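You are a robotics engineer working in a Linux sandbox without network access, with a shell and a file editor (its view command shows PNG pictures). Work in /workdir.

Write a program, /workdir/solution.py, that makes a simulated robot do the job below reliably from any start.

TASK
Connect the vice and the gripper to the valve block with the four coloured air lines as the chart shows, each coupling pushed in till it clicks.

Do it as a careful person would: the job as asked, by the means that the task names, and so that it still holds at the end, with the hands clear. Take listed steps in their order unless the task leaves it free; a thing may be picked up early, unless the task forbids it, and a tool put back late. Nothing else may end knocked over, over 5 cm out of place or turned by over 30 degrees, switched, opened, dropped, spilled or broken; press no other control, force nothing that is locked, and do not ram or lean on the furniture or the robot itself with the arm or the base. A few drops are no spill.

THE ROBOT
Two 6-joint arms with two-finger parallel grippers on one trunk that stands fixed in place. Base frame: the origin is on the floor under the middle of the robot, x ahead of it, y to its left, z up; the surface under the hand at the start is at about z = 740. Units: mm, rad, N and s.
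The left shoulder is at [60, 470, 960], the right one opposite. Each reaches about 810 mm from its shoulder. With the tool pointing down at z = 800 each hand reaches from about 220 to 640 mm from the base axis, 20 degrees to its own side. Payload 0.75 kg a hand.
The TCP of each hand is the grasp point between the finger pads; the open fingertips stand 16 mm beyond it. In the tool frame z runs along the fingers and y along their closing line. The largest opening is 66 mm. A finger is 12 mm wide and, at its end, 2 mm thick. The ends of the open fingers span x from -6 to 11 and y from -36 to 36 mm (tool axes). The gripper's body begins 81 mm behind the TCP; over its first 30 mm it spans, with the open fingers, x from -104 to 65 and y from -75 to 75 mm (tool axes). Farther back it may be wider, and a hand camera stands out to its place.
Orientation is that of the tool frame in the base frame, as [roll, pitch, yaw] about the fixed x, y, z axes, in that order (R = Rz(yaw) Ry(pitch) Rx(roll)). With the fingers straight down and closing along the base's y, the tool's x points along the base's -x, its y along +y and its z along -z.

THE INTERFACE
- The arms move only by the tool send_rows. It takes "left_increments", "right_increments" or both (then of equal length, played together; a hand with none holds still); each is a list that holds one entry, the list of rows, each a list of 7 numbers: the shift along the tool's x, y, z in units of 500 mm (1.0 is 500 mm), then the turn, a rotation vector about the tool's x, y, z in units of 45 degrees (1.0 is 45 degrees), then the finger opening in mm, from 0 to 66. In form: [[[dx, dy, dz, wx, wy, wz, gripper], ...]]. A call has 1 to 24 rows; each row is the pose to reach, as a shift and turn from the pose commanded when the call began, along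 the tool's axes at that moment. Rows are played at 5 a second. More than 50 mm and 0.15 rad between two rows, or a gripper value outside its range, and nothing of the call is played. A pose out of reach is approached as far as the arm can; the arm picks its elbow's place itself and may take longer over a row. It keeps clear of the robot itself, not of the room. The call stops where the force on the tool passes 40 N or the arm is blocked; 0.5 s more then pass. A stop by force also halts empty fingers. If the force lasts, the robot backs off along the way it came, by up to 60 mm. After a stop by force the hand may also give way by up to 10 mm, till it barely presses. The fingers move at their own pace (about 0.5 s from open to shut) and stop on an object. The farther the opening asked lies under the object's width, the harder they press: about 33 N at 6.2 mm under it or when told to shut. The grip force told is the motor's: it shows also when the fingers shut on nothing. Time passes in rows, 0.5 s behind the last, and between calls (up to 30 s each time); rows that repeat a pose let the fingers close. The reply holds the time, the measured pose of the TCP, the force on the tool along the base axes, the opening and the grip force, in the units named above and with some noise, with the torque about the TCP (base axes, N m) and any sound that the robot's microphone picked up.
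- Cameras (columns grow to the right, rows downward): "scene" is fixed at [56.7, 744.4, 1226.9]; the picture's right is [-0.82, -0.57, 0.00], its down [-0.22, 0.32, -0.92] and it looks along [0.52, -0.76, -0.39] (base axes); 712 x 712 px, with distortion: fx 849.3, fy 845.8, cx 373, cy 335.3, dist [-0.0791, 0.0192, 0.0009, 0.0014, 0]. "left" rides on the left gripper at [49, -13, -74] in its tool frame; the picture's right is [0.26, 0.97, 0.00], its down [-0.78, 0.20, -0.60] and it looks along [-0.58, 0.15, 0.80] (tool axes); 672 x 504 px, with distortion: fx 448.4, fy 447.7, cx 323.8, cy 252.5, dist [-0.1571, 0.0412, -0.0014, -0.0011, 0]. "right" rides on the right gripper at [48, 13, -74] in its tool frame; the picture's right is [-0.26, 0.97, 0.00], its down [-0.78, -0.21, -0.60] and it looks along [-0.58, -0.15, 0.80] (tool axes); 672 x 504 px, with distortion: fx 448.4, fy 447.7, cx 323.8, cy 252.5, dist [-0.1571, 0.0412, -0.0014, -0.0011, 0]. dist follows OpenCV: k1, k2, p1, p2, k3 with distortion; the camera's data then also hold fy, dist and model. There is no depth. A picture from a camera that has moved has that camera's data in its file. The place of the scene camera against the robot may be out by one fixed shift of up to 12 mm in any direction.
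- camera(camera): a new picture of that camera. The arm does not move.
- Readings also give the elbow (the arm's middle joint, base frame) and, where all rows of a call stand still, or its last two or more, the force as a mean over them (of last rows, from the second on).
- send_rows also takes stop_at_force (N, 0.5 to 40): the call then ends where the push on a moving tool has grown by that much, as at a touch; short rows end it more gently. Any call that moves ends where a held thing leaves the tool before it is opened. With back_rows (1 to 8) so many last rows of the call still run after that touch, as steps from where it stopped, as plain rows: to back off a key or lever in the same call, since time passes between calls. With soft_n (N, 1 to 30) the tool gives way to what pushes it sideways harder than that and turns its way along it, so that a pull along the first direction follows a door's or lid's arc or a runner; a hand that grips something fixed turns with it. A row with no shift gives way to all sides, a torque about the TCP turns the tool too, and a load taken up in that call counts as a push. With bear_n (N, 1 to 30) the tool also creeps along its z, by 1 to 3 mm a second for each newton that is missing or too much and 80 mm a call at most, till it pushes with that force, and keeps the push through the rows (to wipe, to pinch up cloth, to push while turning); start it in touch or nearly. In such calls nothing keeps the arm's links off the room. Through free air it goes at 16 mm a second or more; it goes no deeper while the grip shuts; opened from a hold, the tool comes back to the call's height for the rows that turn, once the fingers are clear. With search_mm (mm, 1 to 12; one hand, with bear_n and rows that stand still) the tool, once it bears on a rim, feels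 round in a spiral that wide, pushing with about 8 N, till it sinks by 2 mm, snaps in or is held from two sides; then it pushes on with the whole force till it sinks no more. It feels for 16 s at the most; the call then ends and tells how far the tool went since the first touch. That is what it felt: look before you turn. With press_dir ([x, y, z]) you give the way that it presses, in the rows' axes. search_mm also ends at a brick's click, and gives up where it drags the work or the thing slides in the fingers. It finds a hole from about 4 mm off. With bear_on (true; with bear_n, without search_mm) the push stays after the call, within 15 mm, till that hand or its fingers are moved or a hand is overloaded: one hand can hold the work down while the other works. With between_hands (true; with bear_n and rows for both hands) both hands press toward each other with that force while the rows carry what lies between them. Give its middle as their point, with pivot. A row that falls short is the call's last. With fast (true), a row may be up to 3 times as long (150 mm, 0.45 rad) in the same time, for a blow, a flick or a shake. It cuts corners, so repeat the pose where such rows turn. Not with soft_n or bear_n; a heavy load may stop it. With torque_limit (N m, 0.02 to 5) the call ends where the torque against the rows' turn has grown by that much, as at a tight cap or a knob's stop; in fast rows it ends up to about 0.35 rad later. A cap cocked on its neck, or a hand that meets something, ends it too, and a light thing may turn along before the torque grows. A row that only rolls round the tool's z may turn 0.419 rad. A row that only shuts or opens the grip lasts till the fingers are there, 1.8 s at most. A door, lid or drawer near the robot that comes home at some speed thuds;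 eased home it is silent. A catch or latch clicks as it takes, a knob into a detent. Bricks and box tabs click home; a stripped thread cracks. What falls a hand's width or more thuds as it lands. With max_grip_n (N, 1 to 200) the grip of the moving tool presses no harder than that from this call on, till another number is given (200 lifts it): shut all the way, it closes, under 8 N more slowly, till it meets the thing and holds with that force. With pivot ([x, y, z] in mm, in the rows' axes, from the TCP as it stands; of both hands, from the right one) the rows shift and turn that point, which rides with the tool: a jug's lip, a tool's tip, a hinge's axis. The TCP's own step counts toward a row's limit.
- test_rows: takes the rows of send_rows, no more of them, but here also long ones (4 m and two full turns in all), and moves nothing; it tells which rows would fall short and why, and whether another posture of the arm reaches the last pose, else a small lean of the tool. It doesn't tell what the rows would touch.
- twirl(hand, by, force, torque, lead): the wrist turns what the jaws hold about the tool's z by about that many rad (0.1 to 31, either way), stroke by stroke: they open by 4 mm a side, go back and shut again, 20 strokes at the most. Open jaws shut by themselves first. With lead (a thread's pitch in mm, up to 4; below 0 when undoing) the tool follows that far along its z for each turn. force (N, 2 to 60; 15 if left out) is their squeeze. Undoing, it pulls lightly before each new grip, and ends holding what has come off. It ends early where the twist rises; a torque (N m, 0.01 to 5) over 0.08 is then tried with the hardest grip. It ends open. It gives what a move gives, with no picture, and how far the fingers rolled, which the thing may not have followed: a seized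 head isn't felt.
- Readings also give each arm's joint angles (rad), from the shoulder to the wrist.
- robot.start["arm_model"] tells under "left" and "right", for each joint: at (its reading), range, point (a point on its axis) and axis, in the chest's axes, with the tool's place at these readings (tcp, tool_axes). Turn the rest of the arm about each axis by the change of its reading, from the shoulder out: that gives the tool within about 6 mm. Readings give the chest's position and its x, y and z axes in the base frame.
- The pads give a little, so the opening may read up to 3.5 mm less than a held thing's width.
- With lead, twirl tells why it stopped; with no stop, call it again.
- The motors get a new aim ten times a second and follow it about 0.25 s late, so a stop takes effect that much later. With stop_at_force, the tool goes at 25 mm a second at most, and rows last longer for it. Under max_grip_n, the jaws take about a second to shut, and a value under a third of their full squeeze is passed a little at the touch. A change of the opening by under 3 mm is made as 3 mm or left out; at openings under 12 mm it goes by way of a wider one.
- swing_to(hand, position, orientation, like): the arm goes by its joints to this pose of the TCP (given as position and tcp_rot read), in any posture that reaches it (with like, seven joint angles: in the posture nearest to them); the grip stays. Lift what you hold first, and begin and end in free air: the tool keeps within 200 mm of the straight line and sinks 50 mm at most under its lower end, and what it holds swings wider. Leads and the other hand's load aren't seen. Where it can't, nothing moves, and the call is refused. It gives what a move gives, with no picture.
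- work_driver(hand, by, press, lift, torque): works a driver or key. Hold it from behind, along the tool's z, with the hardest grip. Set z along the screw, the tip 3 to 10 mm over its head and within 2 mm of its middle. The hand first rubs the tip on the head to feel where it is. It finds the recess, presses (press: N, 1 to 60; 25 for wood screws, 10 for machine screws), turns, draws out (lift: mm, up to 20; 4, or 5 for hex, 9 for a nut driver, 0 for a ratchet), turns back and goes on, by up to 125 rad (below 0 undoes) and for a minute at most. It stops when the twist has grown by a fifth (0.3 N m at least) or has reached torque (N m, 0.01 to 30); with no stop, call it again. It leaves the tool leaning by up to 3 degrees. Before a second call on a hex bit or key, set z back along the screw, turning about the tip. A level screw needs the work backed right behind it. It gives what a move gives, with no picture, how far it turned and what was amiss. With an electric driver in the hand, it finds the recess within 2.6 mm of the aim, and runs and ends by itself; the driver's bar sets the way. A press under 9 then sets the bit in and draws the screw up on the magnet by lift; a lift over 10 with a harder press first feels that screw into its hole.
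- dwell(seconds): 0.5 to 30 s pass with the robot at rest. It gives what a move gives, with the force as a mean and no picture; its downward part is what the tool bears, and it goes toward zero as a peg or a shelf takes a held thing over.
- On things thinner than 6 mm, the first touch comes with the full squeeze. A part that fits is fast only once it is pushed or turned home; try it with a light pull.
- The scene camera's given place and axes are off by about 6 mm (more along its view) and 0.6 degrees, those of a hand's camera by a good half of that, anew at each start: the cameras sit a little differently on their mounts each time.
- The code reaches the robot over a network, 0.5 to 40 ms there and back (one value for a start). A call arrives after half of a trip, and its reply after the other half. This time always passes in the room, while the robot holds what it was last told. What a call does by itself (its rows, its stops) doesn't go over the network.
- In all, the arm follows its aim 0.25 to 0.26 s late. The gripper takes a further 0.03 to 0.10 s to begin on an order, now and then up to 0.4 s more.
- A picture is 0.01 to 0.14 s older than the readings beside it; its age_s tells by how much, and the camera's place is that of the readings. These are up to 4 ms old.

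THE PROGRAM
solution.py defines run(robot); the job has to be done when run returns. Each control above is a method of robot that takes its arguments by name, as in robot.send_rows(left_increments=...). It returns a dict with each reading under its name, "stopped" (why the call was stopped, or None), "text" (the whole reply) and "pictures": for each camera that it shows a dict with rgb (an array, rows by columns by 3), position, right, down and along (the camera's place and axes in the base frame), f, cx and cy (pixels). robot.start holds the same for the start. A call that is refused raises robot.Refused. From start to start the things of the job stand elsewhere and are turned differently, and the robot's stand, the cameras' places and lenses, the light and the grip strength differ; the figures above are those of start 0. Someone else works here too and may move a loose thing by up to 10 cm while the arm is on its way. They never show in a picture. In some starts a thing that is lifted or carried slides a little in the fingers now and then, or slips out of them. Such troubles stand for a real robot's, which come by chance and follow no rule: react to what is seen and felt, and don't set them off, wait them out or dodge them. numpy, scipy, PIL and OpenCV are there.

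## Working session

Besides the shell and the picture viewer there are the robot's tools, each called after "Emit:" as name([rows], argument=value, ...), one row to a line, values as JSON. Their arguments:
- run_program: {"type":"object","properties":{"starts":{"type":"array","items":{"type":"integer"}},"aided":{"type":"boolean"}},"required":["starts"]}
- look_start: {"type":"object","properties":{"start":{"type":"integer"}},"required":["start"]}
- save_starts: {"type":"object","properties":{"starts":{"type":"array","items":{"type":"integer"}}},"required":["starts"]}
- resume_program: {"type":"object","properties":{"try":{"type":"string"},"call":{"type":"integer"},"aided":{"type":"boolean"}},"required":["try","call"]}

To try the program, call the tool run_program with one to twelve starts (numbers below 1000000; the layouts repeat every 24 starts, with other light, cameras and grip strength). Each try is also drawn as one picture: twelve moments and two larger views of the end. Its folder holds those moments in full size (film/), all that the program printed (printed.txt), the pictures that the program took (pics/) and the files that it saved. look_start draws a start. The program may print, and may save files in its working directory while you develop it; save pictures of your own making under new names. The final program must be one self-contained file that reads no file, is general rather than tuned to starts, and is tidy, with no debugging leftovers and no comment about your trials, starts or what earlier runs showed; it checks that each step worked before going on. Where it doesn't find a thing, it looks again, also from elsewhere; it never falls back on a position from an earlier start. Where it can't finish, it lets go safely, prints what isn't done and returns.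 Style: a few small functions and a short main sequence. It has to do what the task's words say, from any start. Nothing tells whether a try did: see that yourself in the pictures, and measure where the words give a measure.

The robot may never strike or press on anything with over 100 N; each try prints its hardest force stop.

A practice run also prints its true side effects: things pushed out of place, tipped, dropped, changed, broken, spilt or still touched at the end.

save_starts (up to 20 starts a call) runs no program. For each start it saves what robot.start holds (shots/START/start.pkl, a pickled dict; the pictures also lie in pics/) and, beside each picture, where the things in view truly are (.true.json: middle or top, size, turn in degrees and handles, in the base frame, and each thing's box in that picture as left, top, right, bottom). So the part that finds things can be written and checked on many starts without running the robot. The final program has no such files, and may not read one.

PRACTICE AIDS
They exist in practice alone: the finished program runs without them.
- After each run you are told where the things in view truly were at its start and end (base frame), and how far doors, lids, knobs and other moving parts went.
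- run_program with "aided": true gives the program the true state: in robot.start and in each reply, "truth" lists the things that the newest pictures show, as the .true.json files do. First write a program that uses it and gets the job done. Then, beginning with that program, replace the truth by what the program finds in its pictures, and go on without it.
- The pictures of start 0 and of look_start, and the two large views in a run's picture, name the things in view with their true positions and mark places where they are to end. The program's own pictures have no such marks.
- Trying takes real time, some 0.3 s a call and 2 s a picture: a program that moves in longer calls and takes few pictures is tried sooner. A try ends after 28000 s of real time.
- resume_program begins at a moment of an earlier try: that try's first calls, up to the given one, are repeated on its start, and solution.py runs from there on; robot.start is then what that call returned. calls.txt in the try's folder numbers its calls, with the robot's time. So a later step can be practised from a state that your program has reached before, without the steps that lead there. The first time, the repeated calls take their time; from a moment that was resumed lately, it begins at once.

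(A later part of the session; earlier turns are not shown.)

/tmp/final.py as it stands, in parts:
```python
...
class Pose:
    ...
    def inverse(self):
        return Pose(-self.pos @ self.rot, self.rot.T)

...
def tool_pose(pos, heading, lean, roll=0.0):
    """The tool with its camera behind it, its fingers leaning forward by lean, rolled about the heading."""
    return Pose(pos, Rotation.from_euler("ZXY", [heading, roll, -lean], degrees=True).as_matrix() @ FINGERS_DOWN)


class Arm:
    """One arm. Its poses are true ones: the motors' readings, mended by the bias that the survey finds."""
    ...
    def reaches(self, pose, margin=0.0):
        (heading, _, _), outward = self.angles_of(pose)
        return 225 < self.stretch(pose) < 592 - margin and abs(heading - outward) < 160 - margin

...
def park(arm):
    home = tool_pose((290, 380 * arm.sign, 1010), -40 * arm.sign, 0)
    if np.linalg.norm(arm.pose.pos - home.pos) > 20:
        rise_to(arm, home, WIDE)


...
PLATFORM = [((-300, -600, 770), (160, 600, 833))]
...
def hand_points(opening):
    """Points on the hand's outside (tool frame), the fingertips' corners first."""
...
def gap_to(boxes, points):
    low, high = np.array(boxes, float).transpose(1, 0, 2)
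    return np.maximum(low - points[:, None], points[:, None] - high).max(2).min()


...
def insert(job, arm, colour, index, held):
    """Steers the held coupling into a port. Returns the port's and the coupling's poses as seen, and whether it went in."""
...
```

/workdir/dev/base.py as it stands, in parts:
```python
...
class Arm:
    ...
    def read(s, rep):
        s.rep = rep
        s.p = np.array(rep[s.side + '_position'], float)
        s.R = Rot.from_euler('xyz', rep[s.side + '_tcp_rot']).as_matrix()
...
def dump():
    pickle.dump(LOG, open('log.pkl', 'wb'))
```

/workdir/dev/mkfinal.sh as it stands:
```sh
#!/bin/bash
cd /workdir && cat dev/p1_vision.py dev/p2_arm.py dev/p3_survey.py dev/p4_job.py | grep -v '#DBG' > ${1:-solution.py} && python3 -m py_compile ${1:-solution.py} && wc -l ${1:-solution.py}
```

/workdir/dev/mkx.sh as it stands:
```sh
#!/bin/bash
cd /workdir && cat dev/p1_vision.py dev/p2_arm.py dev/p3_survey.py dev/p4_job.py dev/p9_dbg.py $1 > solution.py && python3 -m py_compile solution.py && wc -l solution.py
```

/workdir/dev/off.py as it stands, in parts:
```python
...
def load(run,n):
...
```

```bash
cd /workdir; python3 dev/an.py '043_start108' | cut -c1-330 | head -24; python3 dev/an.py '043_start114' | cut -c1-300; python3 dev/an.py '043_*' | grep "=====\|w0\|\[\|B H" | grep -v "^@[0-9]\{4\}" | cut -c1-200 | grep -v "^@[0-9]* p[0-9]* B H(inf" | head -70
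```

```text
===== 043_start108
@40 p16 ygrb as-r H(0.0,r) w5 as-b H(0.0,l) w5 as-g H(0.36,l) [F] w4 [slip] fast as-g H(0.28,l) w5
@148 p36 r yellow 196,-123,110>vO/None c2.08! [ch, approached as far as the arm can: row 11 (row 11: the arm would meet the robot's body; short by 15.0 mm and 0.0 rad)] [ach, approached as far as the arm can: row 10 (row 10: the arm would meet the robot's body; short by 6.0 mm and 0.0 rad)]
@157 p38 r yellow 197,-123,110>vO/None c2.46! [ach, approached as far as the arm can: row 10 (row 10: the arm would meet the robot's body; short by 3.0 mm and 0.0 rad)] [ach, approached as far as the arm can: row 11 (row 11: the arm would meet the robot's body; short by 7.0 mm and 0.0 rad)]
@166 p40 B H(0.15,r) w5
@192 p44 [thud]
@223 p56
@253 p68
@283 p80
@313 p92
@343 p104
@373 p116
@403 p128
@433 p140
@463 p152
@493 p164
@523 p176
@553 p188
@583 p200
@593 p204 l green 247,330,-88>gO/None c1.05 w13 put0.8
@611 p207 l green 307,172,48>A/0 c0.0 w15 f. *. OK
@646 p214 r green 335,-109,-52>gO/0 c0.0 w15 f. *. OK
@680 p221
@691 p225 r red 304,-247,98>B/None c0.0 w15 put0.56
===== 043_start114
@37 p15 ygbr as-b H(0.0,l) w5 as-r H(0.0,r) w5 as-g H(0.18,l) w5
@121 p31 l yellow 264,-11,90>vO/0 c0.12 w0
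@139 p35 l yellow 265,-12,90>vO/0 c0.43 w15 put0.17 FAIL
@163 p39 l yellow 385,213,0>vO/0 c0.0 w15 f. *. OK
@193 p45 l yellow 412,71,-40>C/-12 c0.0 w15 f. *. OK
@222 p51
@234 p55 l green 267,283,-100>gO/None c0.0 w15 put0.82
@253 p58 l green 390,203,36>A/0 c2.04! w6 [slip] fast
@273 p61 l green 394,206,38>A/0 c2.02! w0
@289 p64 B H(2.99,r) w6 [F] fast
@316 p68 l green 389,202,42>A/0 c2.15! w0
@333 p71 l green 389,199,40>A/0 c2.45! w13 put0.3
@355 p74 l green 382,75,4>A/0 c0.0 w15 f. *. OK
@389 p81 r green 369,-110,-50>gO/0 c0.0 w15 f.... R9... *. OK
@434 p88
@445 p92 l blue 383,286,-88>D/None c0.0 w15 put0.67
@464 p95 l blue 418,206,38>vC/0 c3.36 B H(2.59,l) w4
@506 p104 as-bx H(0.0,l) w4 as-b H(0.01,l) w5 l blue 274,374,-124>vC/0 c0.0 w15 f *. OK
@613 p129 l blue 434,294,20>D/None c0.0 w15 put0.72
@633 p132 r blue 377,-94,-68>D/0 c0.0 w13 f *. OK
@666 p139
@677 p143 r red 350,-300,92>B/12 c0.0 w15 f *. OK
@705 p149 r red 439,-233,-46>gC/0 c0.0 w15 f *. OK
@735 p155 kO w13.... kC w13.... kA w15.... kB w14.... kC w15.... kD w14.... kO w15.... kC w15....
===== 043_start96
@238 p49 l yellow 446,28,-42>C/-24 c0.0 w15 [slip] fast
@416 p86 l blue 466,214,30>vC/0 c3.04 B H(0.74,l) w0
@520 p109 l blue 431,119,50>vC/0 c0.0 w15 [slip] fast
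===== 043_start99
@409 p89 l blue 436,273,60>vC/0 c0.0 w15 [slip] fast
===== 043_start100
===== 043_start103
@206 p46 r red 424,-194,100>B/None c0.0 w15 [slip] fast
@272 p58 l red 401,73,56>B/0 c0.0 w15 [slip] fast
@288 p61 l red 414,39,50>B/0 c0.0 w15 [slip] fast
@304 p64 B H(0.35,r) w5
===== 043_start105
@242 p55 l green 387,217,38>A/0 c2.37! w0
@260 p58 l green 386,215,38>A/0 c3.15 B H(2.69,r) w5
@379 p84 l blue 376,298,-90>D/None c0.0 w15 [slip] fast
@449 p97 l blue 452,248,42>vC/0 c4.7! B H(2.68,l) w5
===== 043_start107
===== 043_start108
@40 p16 ygrb as-r H(0.0,r) w5 as-b H(0.0,l) w5 as-g H(0.36,l) [F] w4 [slip] fast as-g H(0.28,l) w5
@148 p36 r yellow 196,-123,110>vO/None c2.08! [ch, approached as far as the arm can: row 11 (row 11: the arm would meet the robot's body; short by 15.0 mm and 0.0 rad)] [ach, approached as far as the 
@157 p38 r yellow 197,-123,110>vO/None c2.46! [ach, approached as far as the arm can: row 10 (row 10: the arm would meet the robot's body; short by 3.0 mm and 0.0 rad)] [ach, approached as far as the 
@166 p40 B H(0.15,r) w5
@192 p44 [thud]
===== 043_start109
@217 p47 l green 224,337,-88>gO/None c1.34! w6 [slip] fast
@232 p49 l green 231,332,-88>gO/None c1.34! w6 [slip] fast
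@248 p51 B H(0.05,l) w5
@274 p55 l green 219,227,-110>gO/None c1.01 [ach, approached as far as the arm can: row 11 (row 11: the arm would meet the robot's body; short by 7.0 mm and 0.0 rad)] w14 put0.64
===== 043_start110
@120 p31 l green 218,4,-110>gO/None c1.16 [ach, approached as far as the arm can: row 10 (row 10: the arm would meet the robot's body; short by 4.0 mm and 0.0 rad)] w15 put0.48
===== 043_start112
@242 p52 l green 443,212,38>A/-6 c2.08! w0
@260 p55 l green 443,213,38>A/-6 c2.49! w0
@277 p58 B H(3.58,l) w5
@356 p71 r green 502,-32,-18>gO/0 c2.82! B H(inf,N) H(1.31,r) w5
@493 p100 l blue 491,228,30>vC/0 c4.41! B H(2.94,l) w5
===== 043_start113
@408 p89 l blue 475,235,42>vC/0 c3.5! B H(4.62,l) w5
===== 043_start114
@121 p31 l yellow 264,-11,90>vO/0 c0.12 w0
@253 p58 l green 390,203,36>A/0 c2.04! w6 [slip] fast
@273 p61 l green 394,206,38>A/0 c2.02! w0
@289 p64 B H(2.99,r) w6 [F] fast
@316 p68 l green 389,202,42>A/0 c2.15! w0
@464 p95 l blue 418,206,38>vC/0 c3.36 B H(2.59,l) w4
```

```bash
cd /workdir && cat dev/mp.py; python3 dev/mp.py '043_start108' 0 1 2 3 4 5
```

```text
import sys,cv2,re,glob
sys.path.insert(0,'/workdir/dev'); import dbg
ims=[]
for d in sorted(glob.glob('/workdir/runs/'+sys.argv[1])):
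    ns=[int(n) for n in re.findall(r'pic (\d+) map',open(d+'/log.txt').read())]
    if len(sys.argv)>2: ns=[n for k in sys.argv[2:] for n in (ns[4*int(k):][:4])]
    for n in ns:
        im=cv2.resize(cv2.imread(f'{d}/dbg/{n:03d}.jpg'),None,fx=0.4,fy=0.4,interpolation=cv2.INTER_AREA); cv2.putText(im,d.split('start')[1],(240,25),0,0.6,(0,0,255),2); ims.append(im)
cv2.imwrite('/workdir/v/a.png',dbg.grid(ims,4))
```

View /workdir/v/a.png

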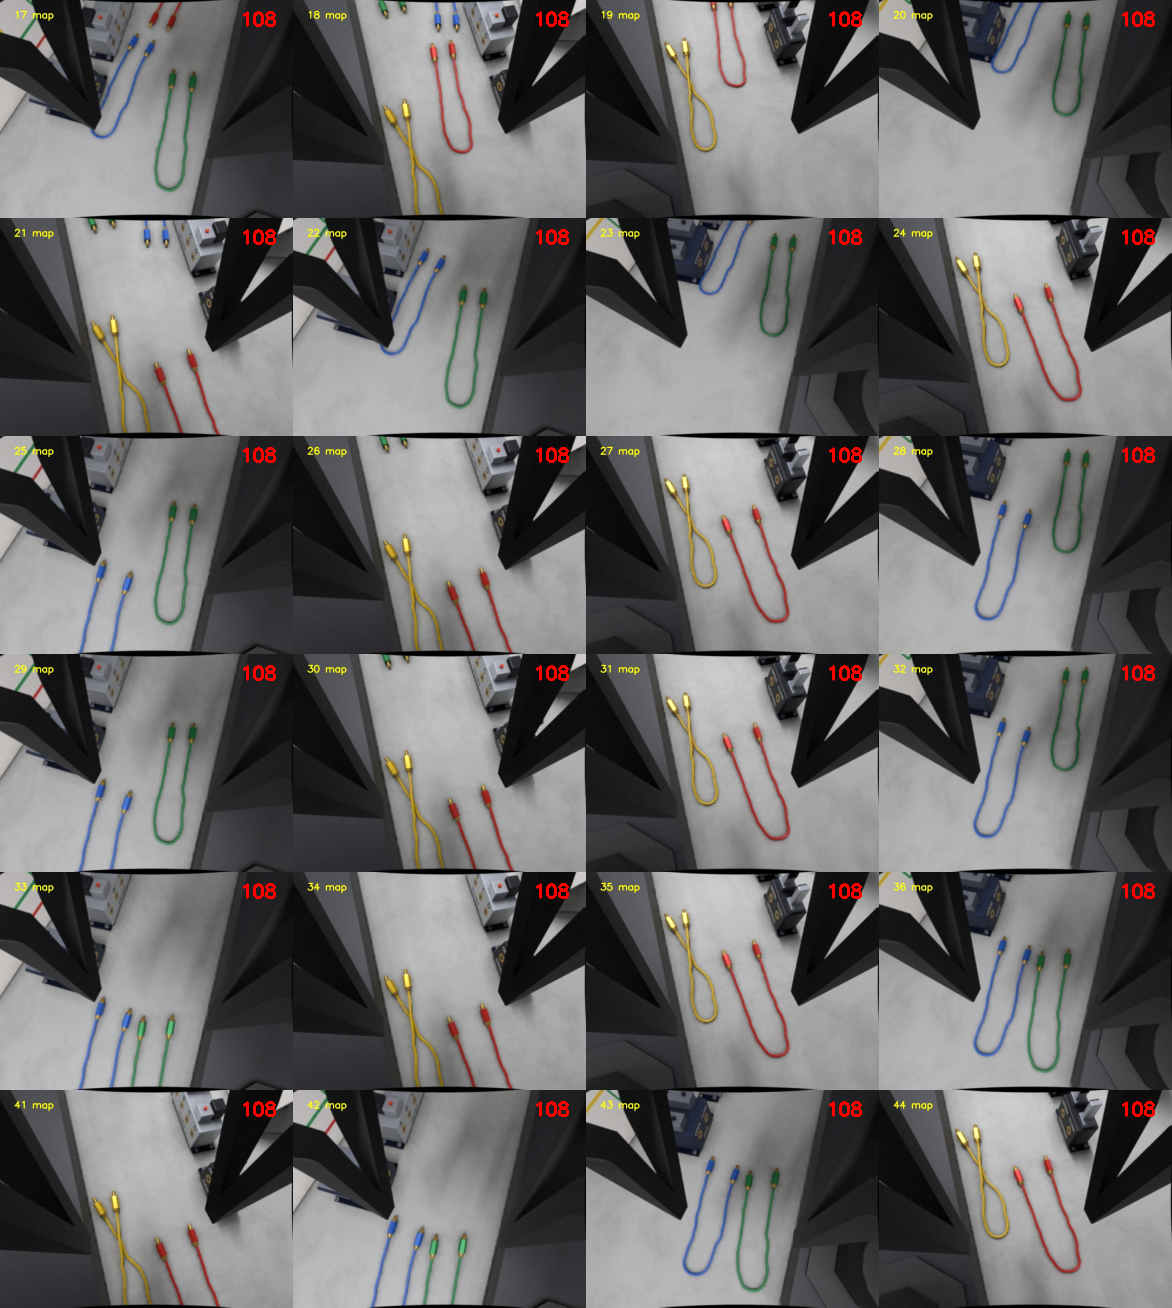

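```bash
cd /workdir && awk '/^WORK/{c++} c>=1' runs/043_start108/log.txt | head -64 | cut -c1-230; grep -B8 -A3 -m1 "passed its limit" runs/043_start108/log.txt | cut -c1-200
```

```text
WORK right yellow [ 196.2 -122.6  747.5] hpr[110.   0.   0.] vice OPEN None
    mv r t=285.2 [ 201. -142.  868.] [102.   0.  -5.] err [0.1 0.1 0.8] 0.3 F[-0.2  1.8  3.4] w65.9
  pic 38 lying [ 197.8 -122.   747. ] hpr[106.2  -4.8   4.1] 1.0
grip 2.08 False [21.2  0.  10.2] hpr[180. -10. 156.]
EV 154 right hand out of reach, approached as far as the arm can: row 11 (row 11: the arm would meet the robot's body; short by 15.0 mm and 0.0 rad)
    mv r t=288.2 [ 207. -103.  779.] [106.  24.  10.] err [ 9.7 -1.  47.9] 0.3 F[1.  0.7 3.2] w28.1
EV 155 right hand out of reach, approached as far as the arm can: row 10 (row 10: the arm would meet the robot's body; short by 6.0 mm and 0.0 rad)
    mv r t=290.7 [ 202. -103.  769.] [106.  24.  10.] err [ 2.5 -4.2  5.7] 1.0 F[0.6 0.1 2.7] w28.1
    mv r t=293.4 [ 224. -109.  814.] [106.  25.   9.] err [-4.5 -2.3 -6.6] 0.9 F[-1.3  0.5 -5.7] w28.1
state 157 yellow
    mv r t=294.5 [ 220. -111.  865.] [105.  25.   9.] err [-0.5 -1.7 -0.3] 0.3 F[ 0.   0.8 -5.5] w28.1
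    mv r t=297.8 [ 261. -201. 1063.] [ 88.   0. -24.] err [ 1.2 -0.2 -0.4] 0.4 F[-2.5 -5.4 -4.5] w65.9
  pic 39 over [([197.0, -123.0, 748.0], 110, 1.0), ([233.0, -118.0, 748.0], 82, 1.0)]
WORK right yellow [ 196.9 -122.7  747.5] hpr[110.   0.   0.] vice OPEN None
    mv r t=301.4 [ 201. -142.  868.] [102.   0.  -5.] err [ 0.5 -0.3  0.4] 0.5 F[0.8 1.4 3.5] w65.9
  pic 40 lying [ 197.9 -122.2  747. ] hpr[106.1  -5.    4. ] 1.0
grip 2.46 False [21.2  0.  10.2] hpr[180. -10. 156.]
EV 163 right hand out of reach, approached as far as the arm can: row 10 (row 10: the arm would meet the robot's body; short by 3.0 mm and 0.0 rad)
    mv r t=304.2 [ 207. -103.  779.] [106.  24.  10.] err [ 8.6 -2.2 49.9] 0.4 F[-0.1 -0.4  2.4] w28.1
EV 164 right hand out of reach, approached as far as the arm can: row 11 (row 11: the arm would meet the robot's body; short by 7.0 mm and 0.0 rad)
    mv r t=307.0 [ 202. -103.  768.] [106.  24.  10.] err [ 1.7 -2.3  2.8] 0.8 F[1.7 1.1 2.3] w28.1
    mv r t=309.6 [ 224. -107.  811.] [106.  25.   9.] err [-3.8 -3.1 -7.6] 1.2 F[-0.4  0.2 -6.1] w28.1
state 166 yellow
    mv r t=310.9 [ 220. -111.  865.] [106.  26.   9.] err [ 0.9 -1.2 -0.7] 0.5 F[-0.1 -0.1 -5.2] w28.1
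    mv r t=314.3 [ 261. -201. 1063.] [ 88.   0. -24.] err [-0.1  0.1 -0.5] 0.5 F[-0.8 -2.  -4.4] w65.9
    mv r t=317.5 [ 290. -380. 1010.] [40.  0. -0.] err [0.  0.9 2.5] 0.8 F[6.2 2.4 2.6] w65.9
    mv l t=320.8 [ 263.  299. 1063.] [-88.   0. -24.] err [ 1.5 -0.6 -4.1] 1.1 F[-3.5  5.7 -4.2] w65.9
    mv l t=322.8 [ 264.  469. 1063.] [-88.   0. -24.] err [-1.5  0.4  1.6] 1.4 F[ 4.6 -2.3  5.1] w65.9
    mv l t=326.2 [ 290.  380. 1010.] [-40.   0.  -0.] err [0.7 0.4 0.6] 0.4 F[ 5.1 -2.7  2.8] w65.9
    mv r t=329.6 [ 260. -371. 1063.] [ 88.   0. -24.] err [-0.8 -1.6  0.5] 0.4 F[ 0.8  0.  -3.8] w65.9
  pic 41 map
  pic 42 map
  pic 43 map
  pic 44 map
BRING [ 229.6 -371.   744. ] [ 245.8 -151.1  744. ]
HAUL 0.15 right [ 255.  -309.8  756.7] hpr[-96.1  17.6 167.4] 3 [ 248.8 -152.   766.7] hpr[-80.4  17.6 167.4]
    mv r t=332.6 [ 263. -324.  869.] [88. 12. 18.] err [-1.2  0.8 -1.7] 0.8 F[ 0.5 -0.5  3.1] w28.1
    mv r t=334.9 [ 259. -317.  777.] [88. 12. 18.] err [ 1.2  0.8 -0.1] 0.6 F[ 1.8 -0.4  3.2] w28.1
    mv r t=336.1 [ 257. -313.  766.] [88. 12. 18.] err [ 0.  -0.4  0.1] 0.5 F[0.8 0.2 3.2] w28.1
    mv r t=337.2 [ 256. -311.  760.] [88. 12. 18.] err [ 0.4 -0.   0.8] 0.4 F[ 2.3 -1.7  8.6] w27.7
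    mv r t=338.1 [ 255. -311.  759.] [88. 12. 18.] err [ 1.2 -0.7  1.8] 0.6 F[-3.2 -6.1 22.4] w26.6
    mv r t=339.0 [ 257. -312.  762.] [87. 12. 18.] err [-1.4  0.9 -0.1] 0.4 F[ 4.2  2.2 -5.9] w28.1
    mv r t=341.3 [ 256. -310.  760.] [88. 12. 18.] err [ 0.8 -0.  -0.4] 0.3 F[-2.6 -2.7 13.3] w12.2
gripped 5.0 30.8 2.5
    mv r t=344.9 [ 255. -310.  867.] [88. 12. 18.] err [-1.4 -0.7 -0.9] 0.2 F[-0.1 -0.6 -5.7] w4.7
    mv r t=349.5 [ 249. -152.  767.] [103.  12.  18.] err [-2.8 -1.8 -2.2] 0.9 F[-1.2  0.5  4.2] w4.7
    mv r t=351.9 [ 250. -157.  777.] [104.  13.  18.] err [-2.5  0.3 -1.3] 0.6 F[-0.4  2.4 -6.6] w28.1
    mv r t=354.6 [ 258. -165.  805.] [104.  13.  17.] err [1.4 0.7 0.6] 0.6 F[-1.4  0.5 -6.9] w54.0
state 192 yellow
EV 193 heard: thud
    mv r t=355.7 [ 259. -164.  865.] [104.  13.  18.] err [ 2.5 -1.3  1. ] 0.3 F[-0.6 -0.4 -5.5] w54.0
    mv r t=358.8 [ 261. -201. 1063.] [ 88.   0. -24.] err [-0.3 -0.3 -1.9] 0.4 F[-3.9 -7.6 -3.9] w65.9
  pic 45 over []
    mv r t=362.1 [ 290. -380. 1010.] [40.  0. -0.] err [-1.6  0.5  2.1] 1.1 F[5.4 2.8 2.8] w65.9
    mv l t=365.2 [ 263.  299. 1063.] [-88.   0. -24.] err [ 1.3 -1.1 -5. ] 1.0 F[-4.4  5.5 -3.6] w65.9
  pic 46 over []
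    mv l t=367.2 [ 264.  469. 1063.] [-88.   0. -24.] err [-2.1  0.9  1.7] 1.3 F[ 4.4 -3.2  3.6] w65.9
  pic 47 over []
    mv l t=370.6 [ 290.  380. 1010.] [-40.   0.  -0.] err [0.5 0.6 0.5] 0.4 F[ 4.7 -2.1  2.4] w65.9
    mv r t=374.0 [ 260. -371. 1063.] [ 88.   0. -24.] err [ 1.1 -0.5 -0.3] 0.5 F[ 1.8  1.6 -3.7] w65.9
  pic 48 over []
    mv r t=376.8 [ 206. -101. 1013.] [ 50.   0. -20.] err [-0.4  0.4 -7.4] 1.4 F[-4.4 -8.2 -2.9] w65.9
  pic 49 over []
    mv r t=379.6 [ 290. -380. 1010.] [40.  0. -0.] err [-0.9  0.5  1.3] 1.1 F[5.4 1.7 2.7] w65.9
ASIDE green [] 180 290 243.97 False
HAUL 0.36 left [223.4 381.8 756.7] hpr[  65.2   17.6 -167.4] 3 [273.  572.9 766.7] hpr[  54.7   17.6 -167.4]
    mv l t=186.8 [238. 390. 869.] [-119.  -12.   18.] err [-0.7  1.7 -2.4] 0.8 F[ 2.3 -0.2  2.5] w28.1
    mv l t=189.2 [231. 386. 777.] [-119.  -12.   18.] err [ 0.7 -0.9  0.6] 0.3 F[2.4 0.4 3.4] w28.1
    mv l t=190.6 [227. 384. 766.] [-119.  -12.   18.] err [0.3 0.2 0.4] 0.1 F[ 2.2 -0.6  2.3] w28.1
    mv l t=191.7 [225. 383. 760.] [-119.  -12.   18.] err [1.6 0.7 2.6] 0.2 F[ 3.6  3.2 17.7] w27.0
    mv l t=192.6 [227. 383. 764.] [-119.  -12.   18.] err [-0.5 -0.  -0.3] 0.2 F[-0.2  0.  -6.1] w28.1
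    mv l t=194.8 [228. 383. 762.] [-118.  -12.   18.] err [ 1.1 -0.1  0.2] 0.5 F[-0.1  2.  17.1] w13.3
EV 109 stopped in row 1 (left hand): the force on the tool passed its limit at 40 N (the readings are from after the stop); the commanded pose is now the measured one
gripped 4.3 31.0 4
EV 110 stopped in row 3 (left hand): the held thing left the tool; the commanded pose is now the measured one
    mv l t=197.1 [223. 382. 782.] [-119.  -12.   18.] err [ 0.6  0.4 -1.2] 0.3 F[-1.6 -0.9  1.8] w0.0
```

```bash
cd /workdir && python3 - <<'E'
import glob,re,numpy as np,collections
S=collections.defaultdict(list)
for f in sorted(sum([glob.glob(f'runs/{r}_start*/log.txt') for r in ('037','040','041','043')],[])):
    if '037_start25' in f: continue
    L=open(f).read().split('\n')
    for i,l in enumerate(L):
        if l.startswith('grip ') and '[' in l and not L[i+1].startswith(('  pic','BRING')):
            m=re.search(r'\[(.*?)\] hpr\[(.*?)\]',l); p=np.array(m[1].split(),float); h=np.array(m[2].split(),float)
            nxt=[]
            for x in L[i+1:i+30]:
                if x.startswith(('state','put','PLUG','BRING','  pic')) and 'lying' not in x: nxt.append(x);break
                nxt.append(x)
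            g=[x for x in nxt if x.startswith('gripped')]
            if not g: continue
            w=float(g[0].split()[1])
            turn=abs(h[0])<90
            along=p[0]+(3.4 if turn else -3.4)*0
            along=min((19,0,-3,-6,-9,-27,-40,-52),key=lambda a:abs(a+(-3 if turn else 3)-p[0]))
            res='miss' if w<2 else 'slip' if any('left the tool' in x for x in nxt) else 'fast' if any(x.startswith('FAST') for x in nxt) else 'ok'
            roll=abs(180-abs(h[2]))>5
            S[(along if abs(along)>10 else -6,roll)].append((res,round(w),f[5:8]))
for k in sorted(S): print(k,collections.Counter(r for r,_,_ in S[k]), [x for x in S[k]] if len(S[k])<25 else '')
print('rolled hauls in 043')
for f in sorted(glob.glob('runs/043_start*/log.txt')):
    L=open(f).read().split('\n')
    for i,l in enumerate(L):
        if l.startswith('gripped') and re.search(r'w1[1-3]\.',L[i-1]+L[i-2]): print(f[9:17],l,[re.search(r'F\[.*',x)[0] if ' F[' in x else x[:40] for x in L[i-3:i]],'SLIP' if 'left the tool' in L[i+1] else '')
print('unplugged bring_outs')
for f in sorted(sum([glob.glob(f'runs/{r}_start*/log.txt') for r in ('037','040','041','043')],[])):
    n=0
    for l in open(f):
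        if l.startswith('PLUG') and 'True' in l: n+=1
        if l.startswith('BRING') and n%2==0: print(f[5:17],l.strip())
E
grep -h -A1 "meet the robot" runs/04*/log.txt | grep "mv" | cut -c1-120
```

```text
(-52, np.False_) Counter({'ok': 1}) [('ok', 5, '040')]
(-52, np.True_) Counter({'ok': 6}) [('ok', 5, '037'), ('ok', 5, '041'), ('ok', 6, '041'), ('ok', 5, '041'), ('ok', 5, '041'), ('ok', 5, '043')]
(-40, np.False_) Counter({'ok': 8}) [('ok', 4, '040'), ('ok', 4, '040'), ('ok', 4, '041'), ('ok', 5, '041'), ('ok', 4, '043'), ('ok', 4, '043'), ('ok', 4, '043'), ('ok', 4, '043')]
(-40, np.True_) Counter({'ok': 5, 'miss': 1}) [('ok', 5, '037'), ('ok', 5, '037'), ('ok', 5, '040'), ('ok', 5, '040'), ('miss', 0, '041'), ('ok', 5, '041')]
(-27, np.False_) Counter({'ok': 3}) [('ok', 8, '040'), ('ok', 8, '041'), ('ok', 8, '043')]
(-27, np.True_) Counter({'fast': 1, 'ok': 1}) [('fast', 5, '043'), ('ok', 5, '043')]
(-6, np.False_) Counter({'ok': 399, 'slip': 13}) 
(-6, np.True_) Counter({'ok': 53, 'miss': 11, 'slip': 8, 'fast': 1}) 
(19, np.False_) Counter({'ok': 1}) [('ok', 6, '037')]
(19, np.True_) Counter({'ok': 4}) [('ok', 7, '037'), ('ok', 14, '041'), ('ok', 7, '041'), ('ok', 13, '041')]
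rolled hauls in 043
start100 gripped 4.8 33.1 1 ['F[-13.3   0.4  16.1] w28.6', 'F[ 2.5  0.7 -4.8] w27.9', 'F[-3.3 -0.5  8.3] w13.3'] 
start103 gripped 4.9 33.2 2.5 ['F[-9.8 -4.  18. ] w29.6', 'F[-1.2 -0.4  3.3] w28.3', 'F[-5.4 -1.9 10.3] w13.7'] 
start103 gripped 4.9 33.2 4 ['F[-10.3 -14.3   9.4] w28.1', 'F[ 1.1  1.4 -2.2] w27.9', 'F[-4.1 -5.7  8.2] w13.0'] 
start105 gripped 5.0 33.1 4 ['F[ -4.4 -13.5  12.6] w28.1', 'F[2.4 3.9 1.6] w28.0', 'F[-0.3 -6.1 10.8] w13.2'] 
start105 gripped 5.0 33.1 4 ['F[-4.9  8.8 10.6] w28.6', 'F[ 4.4 -4.9 -4.9] w28.0', 'F[-0.6  3.2  5.1] w13.0'] 
start107 gripped 4.9 32.6 4 ['F[-9.6 -7.3 11.2] w28.3', 'F[ 4.5  3.6 -5.2] w27.8', 'F[-3.8 -2.9  9.2] w13.0'] 
start108 gripped 4.3 31.0 4 ['F[-0.2  0.  -6.1] w28.1', 'F[-0.1  2.  17.1] w13.3', 'EV 109 stopped in row 1 (left hand): the'] SLIP
start108 gripped 5.0 30.8 2.5 ['F[-3.2 -6.1 22.4] w26.6', 'F[ 4.2  2.2 -5.9] w28.1', 'F[-2.6 -2.7 13.3] w12.2'] 
start109 gripped 5.0 32.6 2.5 ['F[-14.4   0.   21.1] w29.0', 'F[-4.   0.3  2.8] w28.2', 'F[-9.   1.7 17.7] w13.5'] 
start109 gripped 5.2 33.1 4 ['F[ 2.8  0.6 10.4] w27.8', 'F[-2.2 -1.  -5. ] w28.0', 'F[-3.7  0.   2.8] w13.0'] 
start112 gripped 4.6 33.3 4 ['F[-5.2  6.9 10.3] w28.6', 'F[ 2.2 -5.6 -4. ] w28.2', 'F[-3.   4.5  9.2] w13.3'] 
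start112 gripped 4.8 33.1 4 ['F[ -7.3 -14.   11.1] w28.8', 'F[2.6 8.4 0.6] w28.3', 'F[ -5.1 -10.5   8.2] w13.4'] 
start112 gripped 5.1 33.2 2.5 ['F[-4.3  9.9 11.6] w28.0', 'F[ 1.8 -3.1 -3.1] w27.8', 'F[-1.9  5.9 12.8] w13.0'] 
start113 gripped 4.8 29.0 4 ['F[ 2.2  1.8 12.1] w27.9', 'F[ 2.8 -1.6 -4.5] w27.9', 'F[-1.7  1.1  9. ] w12.9'] 
start113 gripped 4.8 29.5 2.5 ['F[-12.5   8.9  17.9] w28.8', 'F[-0.3 -2.   1. ] w28.2', 'F[-9.4  8.2 13.9] w13.8'] 
start113 gripped 4.8 29.3 2.5 ['F[-0.9  7.6 20.2] w28.8', 'F[1.3 1.8 5.3] w28.8', 'F[-2.1  7.1 16.9] w13.2'] 
start114 gripped 5.9 32.9 1 ['F[ 1.9  2.7 11.3] w27.6', 'F[-2.1 -4.5  0.2] w27.6', 'F[ -6.4 -15.2  10.8] w12.9'] 
start114 gripped 4.5 33.1 4 ['F[-5.2 19.1 23. ] w28.0', 'F[2.3 0.1 1.9] w28.0', 'F[-6.1 15.  15.7] w12.9'] 
start96/ gripped 4.8 33.1 4 ['F[-8.3 -2.  18.6] w26.9', 'F[ 1.  -1.2 -4.2] w28.2', 'F[-3.1 -1.   8.3] w12.5'] 
start96/ gripped 0.0 25.6 2.5 ['F[-10.6  16.1  17.6] w27.8', 'F[ 2.2 -2.  -2.1] w28.2', 'F[-3.1  7.  12.3] w12.8'] 
unplugged bring_outs
037_start25/ BRING [261.6  47.  744. ] [341.7 249.4 744. ]
037_start25/ BRING [329.1  31.9 744. ] [ 441.6 -150.6  744. ]
037_start25/ BRING [261.6  42.  744. ] [ 391.6 -100.6  744. ]
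037_start25/ BRING [261.6  42.  744. ] [391.8 299.4 744. ]
037_start25/ BRING [261.6  42.  744. ] [341.8 349.4 744. ]
037_start25/ BRING [261.6  42.  744. ] [341.7 249.4 744. ]
037_start25/ BRING [261.6  42.  744. ] [341.6 -50.6 744. ]
037_start25/ BRING [311.6  41.9 744. ] [441.8 349.4 744. ]
037_start25/ BRING [261.6  42.  744. ] [ 341.5 -250.6  744. ]
037_start25/ BRING [261.6  42.  744. ] [ 391.6 -100.6  744. ]
037_start30/ BRING [426.2 207.6 746.9] [344.9  -2.2 744. ]
040_start49/ BRING [452.6 214.9 751.9] [339.4 301.2 744. ]
040_start54/ BRING [482.  215.2 746.4] [346.2  46.3 744. ]
040_start64/ BRING [444.8 210.4 745.1] [351.8  -2.2 744. ]
040_start64/ BRING [445.  210.4 745.2] [402.1  47.5 744. ]
040_start64/ BRING [447.1 210.6 745.7] [401.5 -52.5 744. ]
040_start64/ BRING [483.6 225.6 747.1] [353.7 297.8 744. ]
040_start67/ BRING [405.9 206.5 745.9] [302.2   5.1 744. ]
041_start91/ BRING [388.7 209.3 744.8] [300.5   4.5 744. ]
041_start91/ BRING [387.2 208.2 747.2] [351.3 -44.7 744. ]
043_start105 BRING [392.6 216.  744.1] [343.7   0.1 744. ]
043_start108 BRING [ 229.6 -371.   744. ] [ 245.8 -151.1  744. ]
043_start109 BRING [207.3 562.6 744. ] [337.5 402.3 744. ]
043_start112 BRING [456.5 211.3 744. ] [354.3  -1.4 744. ]
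043_start113 BRING [481.2 233.8 746. ] [347.5  52.7 744. ]
043_start114 BRING [403.5 212.8 744. ] [299.1  46.5 744. ]
043_start114 BRING [424.1 211.7 745.6] [302.  296.4 744. ]
043_start96/ BRING [470.  214.2 748.6] [343.9 298.7 744. ]
    mv r t=486.0 [247.  90. 766.] [39. 24. 25.] err [ 2.  -6.  12.8] 0.7 F[-1.8 -6.5  3.7] w28.0
    mv r t=722.3 [288.  77. 776.] [ 78. -24.  18.] err [-11.1  -6.6  29.5] 0.4 F[-0.8  0.2  3.3] w28.0
    mv r t=288.2 [ 207. -103.  779.] [106.  24.  10.] err [ 9.7 -1.  47.9] 0.3 F[1.  0.7 3.2] w28.1
    mv r t=290.7 [ 202. -103.  769.] [106.  24.  10.] err [ 2.5 -4.2  5.7] 1.0 F[0.6 0.1 2.7] w28.1
    mv r t=304.2 [ 207. -103.  779.] [106.  24.  10.] err [ 8.6 -2.2 49.9] 0.4 F[-0.1 -0.4  2.4] w28.1
    mv r t=307.0 [ 202. -103.  768.] [106.  24.  10.] err [ 1.7 -2.3  2.8] 0.8 F[1.7 1.1 2.3] w28.1
    mv l t=513.4 [227. 225. 776.] [-112.  -12.   10.] err [0.7 0.6 9.7] 0.3 F[ 2.2 -0.9  3.5] w28.0
    mv l t=245.9 [227.   6. 778.] [-111.  -12.   10.] err [ 3.8  1.7 15. ] 0.2 F[ 0.3 -0.3  2.1] w27.9
```

```bash
cd /workdir && cat > dev/x13.py <<'E'


def run(robot):
    import pickle, re
    arms = [Arm(robot, "left"), Arm(robot, "right")]
    park(arms[1])
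    arm, out = arms[0], []
    for y in (110, 330):
        for heading in range(-180, 180, 30):
            for roll, lean in ((0, 18), (24, 10), (-24, 10), (12, 18), (-12, 18)):
                for z, opening in ((758, 28), (790, 28), (830, 28)):
                    poses = [tool_pose((x, y, z), heading, lean, roll) for x in np.arange(290, 160, -6)]
                    if not arm.reaches(poses[0]):
                        continue
                    origin = arm.read.inverse()
                    steps = [origin @ p for p in [tool_pose((300, y, 900), heading, lean, roll)] + poses]
                    rows = [[*s.pos / 500, *Rotation.from_matrix(s.rot).as_rotvec() / (np.pi / 4), opening] for s in steps]
                    try:
                        text = robot.test_rows(left_increments=[np.array(rows).tolist()])["text"]
                    except robot.Refused as e:
                        text = "REFUSED " + str(e)
                    out.append((y, heading, roll, lean, z, text))
    pickle.dump(out, open('probe.pkl', 'wb'))
    print(len(out), out[0], out[40])
E
dev/mkx.sh dev/x13.py
```

```text
1482 solution.py
```

Emit:
resume_program(try="043_start108", call=1)

```text
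start 108: the program ran to its end; ended at 6 s after 270 calls; force stops 0; side effects: none; picture: runs/044_start108/film.png
truly, at the start (base frame, mm): blue air line middle [408.0, 224.0, 744.0]; blue coupling middle [364.0, 88.0, 747.0], turned 69.0 degrees; blue coupling middle [411.0, 78.0, 747.0], turned 71.0 degrees; yellow air line middle [226.0, -259.0, 745.0]; yellow coupling middle [197.0, -122.0, 749.0], turned -73.0 degrees; yellow coupling middle [232.0, -118.0, 747.0], turned -12.0 degrees; red air line middle [339.0, -136.0, 744.0]; red coupling middle [330.0, 5.0, 747.0], turned 129.0 degrees; red coupling middle [378.0, 4.0, 747.0], turned 65.0 degrees; green air line middle [249.0, 294.0, 744.0]; green coupling middle [240.0, 150.0, 747.0], turned 114.0 degrees; green coupling middle [288.0, 155.0, 747.0], turned 83.0 degrees
truly, at the end (base frame, mm): blue air line middle [408.0, 224.0, 744.0]; blue coupling middle [364.0, 88.0, 747.0], turned 69.0 degrees; blue coupling middle [411.0, 78.0, 747.0], turned 71.0 degrees; yellow air line middle [226.0, -259.0, 745.0]; yellow coupling middle [197.0, -122.0, 749.0], turned -73.0 degrees; yellow coupling middle [232.0, -118.0, 747.0], turned -12.0 degrees; red air line middle [339.0, -136.0, 744.0]; red coupling middle [330.0, 5.0, 747.0], turned 129.0 degrees; red coupling middle [378.0, 4.0, 747.0], turned 65.0 degrees; green air line middle [249.0, 294.0, 744.0]; green coupling middle [240.0, 150.0, 747.0], turned 114.0 degrees; green coupling middle [288.0, 155.0, 747.0], turned 83.0 degrees; air line chart middle [724.0, 176.0, 873.0], turned -102.0 degrees
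269 (110, -180, 0, 18, 758, 'left hand would fall short: row 1, 2, 3, 4, 5, 6, 7, 8, 9, 10, 11, 12, 13, 14, 15, 16, 17, 18, 19, 20, 21, 22, 23 (row 1: joint 6 at its end (1 is at the shoulder); short by 30.0 mm and 0.942 rad; no clear posture reaches the last pose from here)') (110, -120, 12, 18, 790, "left hand would fall short: row 11, 12, 13, 14, 15, 16, 17, 18, 19, 20, 21, 22, 23 (row 11: the arm would meet the robot's body; short by 6.0 mm and 0.0 rad; no clear posture reaches the last pose from here)")
```

```bash
cd /workdir && dev/mkfinal.sh /tmp/final.py && python3 - <<'E'
import pickle,re,sys,numpy as np
sys.path.insert(0,'/tmp'); from final import *
out=pickle.load(open('runs/044_start108/probe.pkl','rb'))
xs=np.r_[300,np.arange(290,160,-6)]
import collections
T=collections.defaultdict(dict)
for y,h,roll,lean,z,text in out:
    m=re.search(r'\(row (\d+): (.*?);',text)
    if m and 'body' in m[2]:
        x=xs[int(m[1])-1]
        tool=tool_pose((x,y,z),h,lean,roll)
        T[(y,h,roll)][z]=f"{x}/{gap_to(PLATFORM,tool@hand_points(28)):.0f}"
    else: T[(y,h,roll)][z]='-' if not m else m[2][:8]+'@'+m[1]
for k,v in T.items(): print(k,v)
E
```

```text
1413 /tmp/final.py
(110, -180, 0) {758: 'joint 6 @1', 790: 'joint 6 @1', 830: 'joint 6 @1'}
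(110, -180, 24) {758: 'joint 6 @1', 790: 'joint 6 @1', 830: 'joint 6 @1'}
(110, -180, -24) {758: '188/12', 790: '188/12', 830: '182/9'}
(110, -180, 12) {758: 'joint 6 @1', 790: 'joint 6 @1', 830: 'joint 6 @1'}
(110, -180, -12) {758: '182/11', 790: '182/11', 830: '182/11'}
(110, -150, 0) {758: '212/19', 790: '206/21', 830: '200/18'}
(110, -150, 24) {758: '230/14', 790: '224/8', 830: '212/18'}
(110, -150, -24) {758: '200/20', 790: '200/20', 830: '194/15'}
(110, -150, 12) {758: '212/11', 790: '212/20', 830: '200/16'}
(110, -150, -12) {758: '200/19', 790: '200/20', 830: '194/15'}
(110, -120, 0) {758: '230/8', 790: '224/25', 830: '212/24'}
(110, -120, 24) {758: '266/15', 790: '260/9', 830: '230/26'}
(110, -120, -24) {758: '212/29', 790: '206/24', 830: '206/24'}
(110, -120, 12) {758: '248/13', 790: '236/20', 830: '218/26'}
(110, -120, -12) {758: '218/19', 790: '218/34', 830: '206/22'}
(110, -90, 0) {758: '248/13', 790: '230/25', 830: '218/27'}
(110, -90, 24) {758: '278/17', 790: '272/11', 830: '236/28'}
(110, -90, -24) {758: '212/23', 790: '212/30', 830: '212/30'}
(110, -90, 12) {758: '266/16', 790: '242/8', 830: '224/26'}
(110, -90, -12) {758: '224/7', 790: '224/35', 830: '212/26'}
(110, -60, 0) {758: '254/7', 790: '242/19', 830: '218/20'}
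(110, -60, 24) {758: '278/16', 790: '272/10', 830: '236/22'}
(110, -60, -24) {758: '224/23', 790: '218/23', 830: '212/24'}
(110, -60, 12) {758: '272/15', 790: '254/8', 830: '224/17'}
(110, -60, -12) {758: '236/7', 790: '230/17', 830: '212/20'}
(110, -30, 0) {758: '254/9', 790: '236/8', 830: '206/13'}
(110, -30, 24) {758: '260/11', 790: '248/4', 830: '224/19'}
(110, -30, -24) {758: '230/6', 790: '206/4', 830: '200/17'}
(110, -30, 12) {758: '260/10', 790: '242/2', 830: '218/13'}
(110, -30, -12) {758: '248/9', 790: '224/8', 830: '200/10'}
(110, 0, 0) {758: '260/16', 790: '212/8', 830: '188/5'}
(110, 0, 24) {758: '248/12', 790: '206/4', 830: '194/9'}
(110, 0, -24) {758: '248/12', 790: '206/4', 830: '194/9'}
(110, 0, 12) {758: '260/16', 790: '212/2', 830: '194/10'}
(110, 0, -12) {758: '260/16', 790: '212/2', 830: '194/10'}
(110, 30, 0) {758: '242/-3', 790: '236/8', 830: '206/13'}
(110, 30, 24) {758: '218/-6', 790: '206/4', 830: '194/11'}
(110, 30, -24) {758: '254/5', 790: '248/4', 830: '224/19'}
(110, 30, 12) {758: '236/-3', 790: '224/8', 830: '200/10'}
(110, 30, -12) {758: '254/4', 790: '242/2', 830: '218/13'}
(110, 60, 0) {758: '254/7', 790: '242/19', 830: '218/20'}
(110, 60, 24) {758: '218/23', 790: '218/23', 830: '212/24'}
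(110, 60, -24) {758: '278/16', 790: '272/10', 830: '236/22'}
(110, 60, 12) {758: '236/7', 790: '230/17', 830: '212/20'}
(110, 60, -12) {758: '272/15', 790: '254/8', 830: '224/17'}
(110, 90, 0) {758: '248/13', 790: '230/25', 830: '218/27'}
(110, 90, 24) {758: '212/23', 790: '212/30', 830: '212/30'}
(110, 90, -24) {758: 'joint 6 @2', 790: 'joint 6 @2', 830: 'joint 6 @2'}
(110, 90, 12) {758: '218/7', 790: '224/35', 830: '212/26'}
(110, 90, -12) {758: '266/16', 790: '242/8', 830: '224/26'}
(110, 150, 0) {758: 'joint 6 @1', 790: 'joint 6 @1', 830: 'joint 6 @1'}
(110, 150, -24) {758: 'joint 6 @1', 790: 'joint 6 @1', 830: 'joint 6 @1'}
(110, 150, -12) {758: 'joint 6 @1', 790: 'joint 6 @1', 830: 'joint 6 @1'}
(330, -180, 0) {758: 'joint 6 @1', 790: 'joint 6 @1', 830: 'joint 6 @1'}
(330, -180, -24) {758: '188/12', 790: '188/12', 830: '182/9'}
(330, -180, -12) {758: '182/11', 790: '182/11', 830: '182/11'}
(330, -150, 0) {758: '206/13', 790: '206/21', 830: '200/18'}
(330, -150, 24) {758: 'joint 6 @2', 790: 'joint 6 @2', 830: 'joint 6 @2'}
(330, -150, -24) {758: '200/20', 790: '200/20', 830: '194/15'}
(330, -150, 12) {758: 'joint 6 @10', 790: '212/20', 830: '200/16'}
(330, -150, -12) {758: '200/19', 790: '200/20', 830: '194/15'}
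(330, -120, 0) {758: '230/8', 790: '224/25', 830: '212/24'}
(330, -120, -24) {758: '212/29', 790: '206/24', 830: '206/24'}
(330, -120, 12) {758: '248/13', 790: '236/20', 830: '218/26'}
(330, -120, -12) {758: '218/19', 790: '218/34', 830: '206/22'}
(330, -90, 0) {758: '248/13', 790: '230/25', 830: '218/27'}
(330, -90, -24) {758: '212/23', 790: '212/30', 830: '212/30'}
(330, -90, -12) {758: '224/7', 790: '218/32', 830: '212/26'}
(330, -60, 0) {830: '218/20'}
(330, -60, -24) {758: '218/23', 790: '218/23', 830: '206/18'}
(330, -60, -12) {758: '236/7', 790: '230/17', 830: '212/20'}
(330, -30, 24) {758: '260/11', 790: '248/4', 830: '224/19'}
(330, -30, -24) {758: '230/6', 790: '206/4', 830: '194/11'}
(330, 0, 0) {830: '188/5'}
(330, 0, 24) {758: '248/12', 790: '206/4', 830: '194/9'}
(330, 0, 12) {758: '260/16', 790: '212/2', 830: '194/10'}
(330, 30, 0) {758: '242/-3', 790: '236/8', 830: '206/13'}
(330, 30, 24) {758: '218/-6', 790: '206/4', 830: '194/11'}
(330, 30, 12) {758: '236/-3', 790: '230/11', 830: '200/10'}
(330, 60, 0) {758: '254/7', 790: '242/19', 830: '218/20'}
(330, 60, 24) {758: '218/23', 790: '218/23', 830: '206/18'}
(330, 60, 12) {758: '236/7', 790: '230/17', 830: '212/20'}
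(330, 60, -12) {758: '272/15', 790: '254/8', 830: '224/17'}
(330, 90, 0) {758: '248/13', 790: '230/25', 830: '218/27'}
(330, 90, 24) {758: '212/23', 790: '212/30', 830: '212/30'}
(330, 90, -24) {758: 'joint 6 @2', 790: 'joint 6 @2', 830: 'joint 6 @2'}
(330, 90, 12) {758: '224/7', 790: '218/32', 830: '212/26'}
(330, 90, -12) {758: 'joint 6 @7', 790: '242/8', 830: '224/26'}
(330, 120, 0) {758: '230/8', 790: '224/25', 830: '212/24'}
(330, 120, 24) {758: '212/29', 790: '206/24', 830: '206/24'}
(330, 120, 12) {758: '218/19', 790: '218/34', 830: '206/22'}
```

```bash
cd /workdir && python3 - <<'E'
import pickle,re,sys,numpy as np
sys.path.insert(0,'/tmp'); from final import *
out=pickle.load(open('runs/044_start108/probe.pkl','rb'))
xs=np.r_[300,np.arange(290,160,-6)]
D=[]
for y,h,roll,lean,z,text in out:
    m=re.search(r'\(row (\d+): (.*?);',text)
    if m and 'body' in m[2]: D.append((xs[int(m[1])-1]+3,y,z,h,lean,roll))
def limit(pts,box,d,margin):
    _,y,z,h,lean,roll=d
    P=tool_pose((0,y,z),h,lean,roll)@pts
    low=P[:,2]<box[1]+margin
    return (box[0]+margin-P[low,0]).max() if low.any() else 0
for op in (28,40,50,60,66):
  for top in (833,838):
    for margin in (8,14,18):
        e=np.array([limit(hand_points(op),(160,top),d,margin)-d[0] for d in D])
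        lo=np.array([d[2]<800 for d in D])
        print(op,top,margin,np.percentile(e[lo],[0,5,25,50,75,95,100]).round(0),np.percentile(e[~lo],[0,50,100]).round(0))
E
```

```text
28 833 8 [-33. -29. -19.  -8.   0.  14.  37.] [-40. -19.   1.]
28 833 14 [-27. -23. -11.  -2.   7.  26.  43.] [-26.  -9.  10.]
28 833 18 [-23. -19.  -7.   2.  11.  30.  47.] [-18.  -4.  14.]
28 838 8 [-33. -29. -17.  -8.   1.  20.  37.] [-32. -19.   1.]
28 838 14 [-27. -23. -11.  -2.   7.  26.  43.] [-22.  -8.  10.]
28 838 18 [-23. -19.  -2.   4.  12.  45.  76.] [-15.  -2.  20.]
40 833 8 [-28. -24. -17.  -8.   0.  14.  37.] [-27. -14.   1.]
40 833 14 [-22. -18.  -8.  -2.   7.  26.  43.] [-17.  -5.  10.]
40 833 18 [-18. -14.  -4.   2.  11.  30.  47.] [-13.  -1.  14.]
40 838 8 [-28. -24. -14.  -8.   1.  20.  37.] [-27. -11.   4.]
40 838 14 [-22. -18.  -8.  -2.   7.  26.  43.] [-17.  -5.  10.]
40 838 18 [-18. -14.  -2.   4.  12.  45.  76.] [-10.   2.  20.]
50 833 8 [-23. -19. -14.  -8.   0.  14.  37.] [-23. -10.   1.]
50 833 14 [-17. -13.  -8.  -2.   7.  26.  43.] [-12.  -3.  10.]
50 833 18 [-13.  -9.  -4.   2.  11.  30.  47.] [-6.  4. 17.]
50 838 8 [-23. -19. -14.  -8.   1.  20.  37.] [-18.  -9.   4.]
50 838 14 [-17. -13.  -8.  -2.   7.  26.  43.] [-10.  -0.  13.]
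50 838 18 [-13.  -9.  -1.   4.  12.  45.  76.] [-5.  5. 20.]
60 833 8 [-18. -15. -11.  -7.   0.  14.  37.] [-19.  -7.   1.]
60 833 14 [-12.  -9.  -5.  -1.   7.  26.  43.] [-8.  1. 11.]
60 833 18 [-8. -5. -1.  3. 11. 30. 47.] [-1.  7. 17.]
60 838 8 [-18. -15. -11.  -7.   1.  20.  37.] [-14.  -6.   4.]
60 838 14 [-12.  -9.  -5.  -1.   7.  26.  43.] [-5.  3. 13.]
60 838 18 [-8. -5.  0.  4. 14. 45. 76.] [-1.  7. 22.]
66 833 8 [-15. -13.  -9.  -7.   0.  14.  37.] [-17.  -5.   2.]
66 833 14 [-9. -7. -3. -0.  7. 26. 43.] [-5.  2. 10.]
66 833 18 [-5. -3.  1.  4. 11. 30. 47.] [ 2.  8. 17.]
66 838 8 [-15. -13.  -9.  -6.   1.  20.  37.] [-11.  -4.   4.]
66 838 14 [-9. -7. -3. -0.  7. 26. 43.] [-2.  4. 13.]
66 838 18 [-5. -2.  2.  4. 16. 45. 76.] [ 2. 11. 23.]
```

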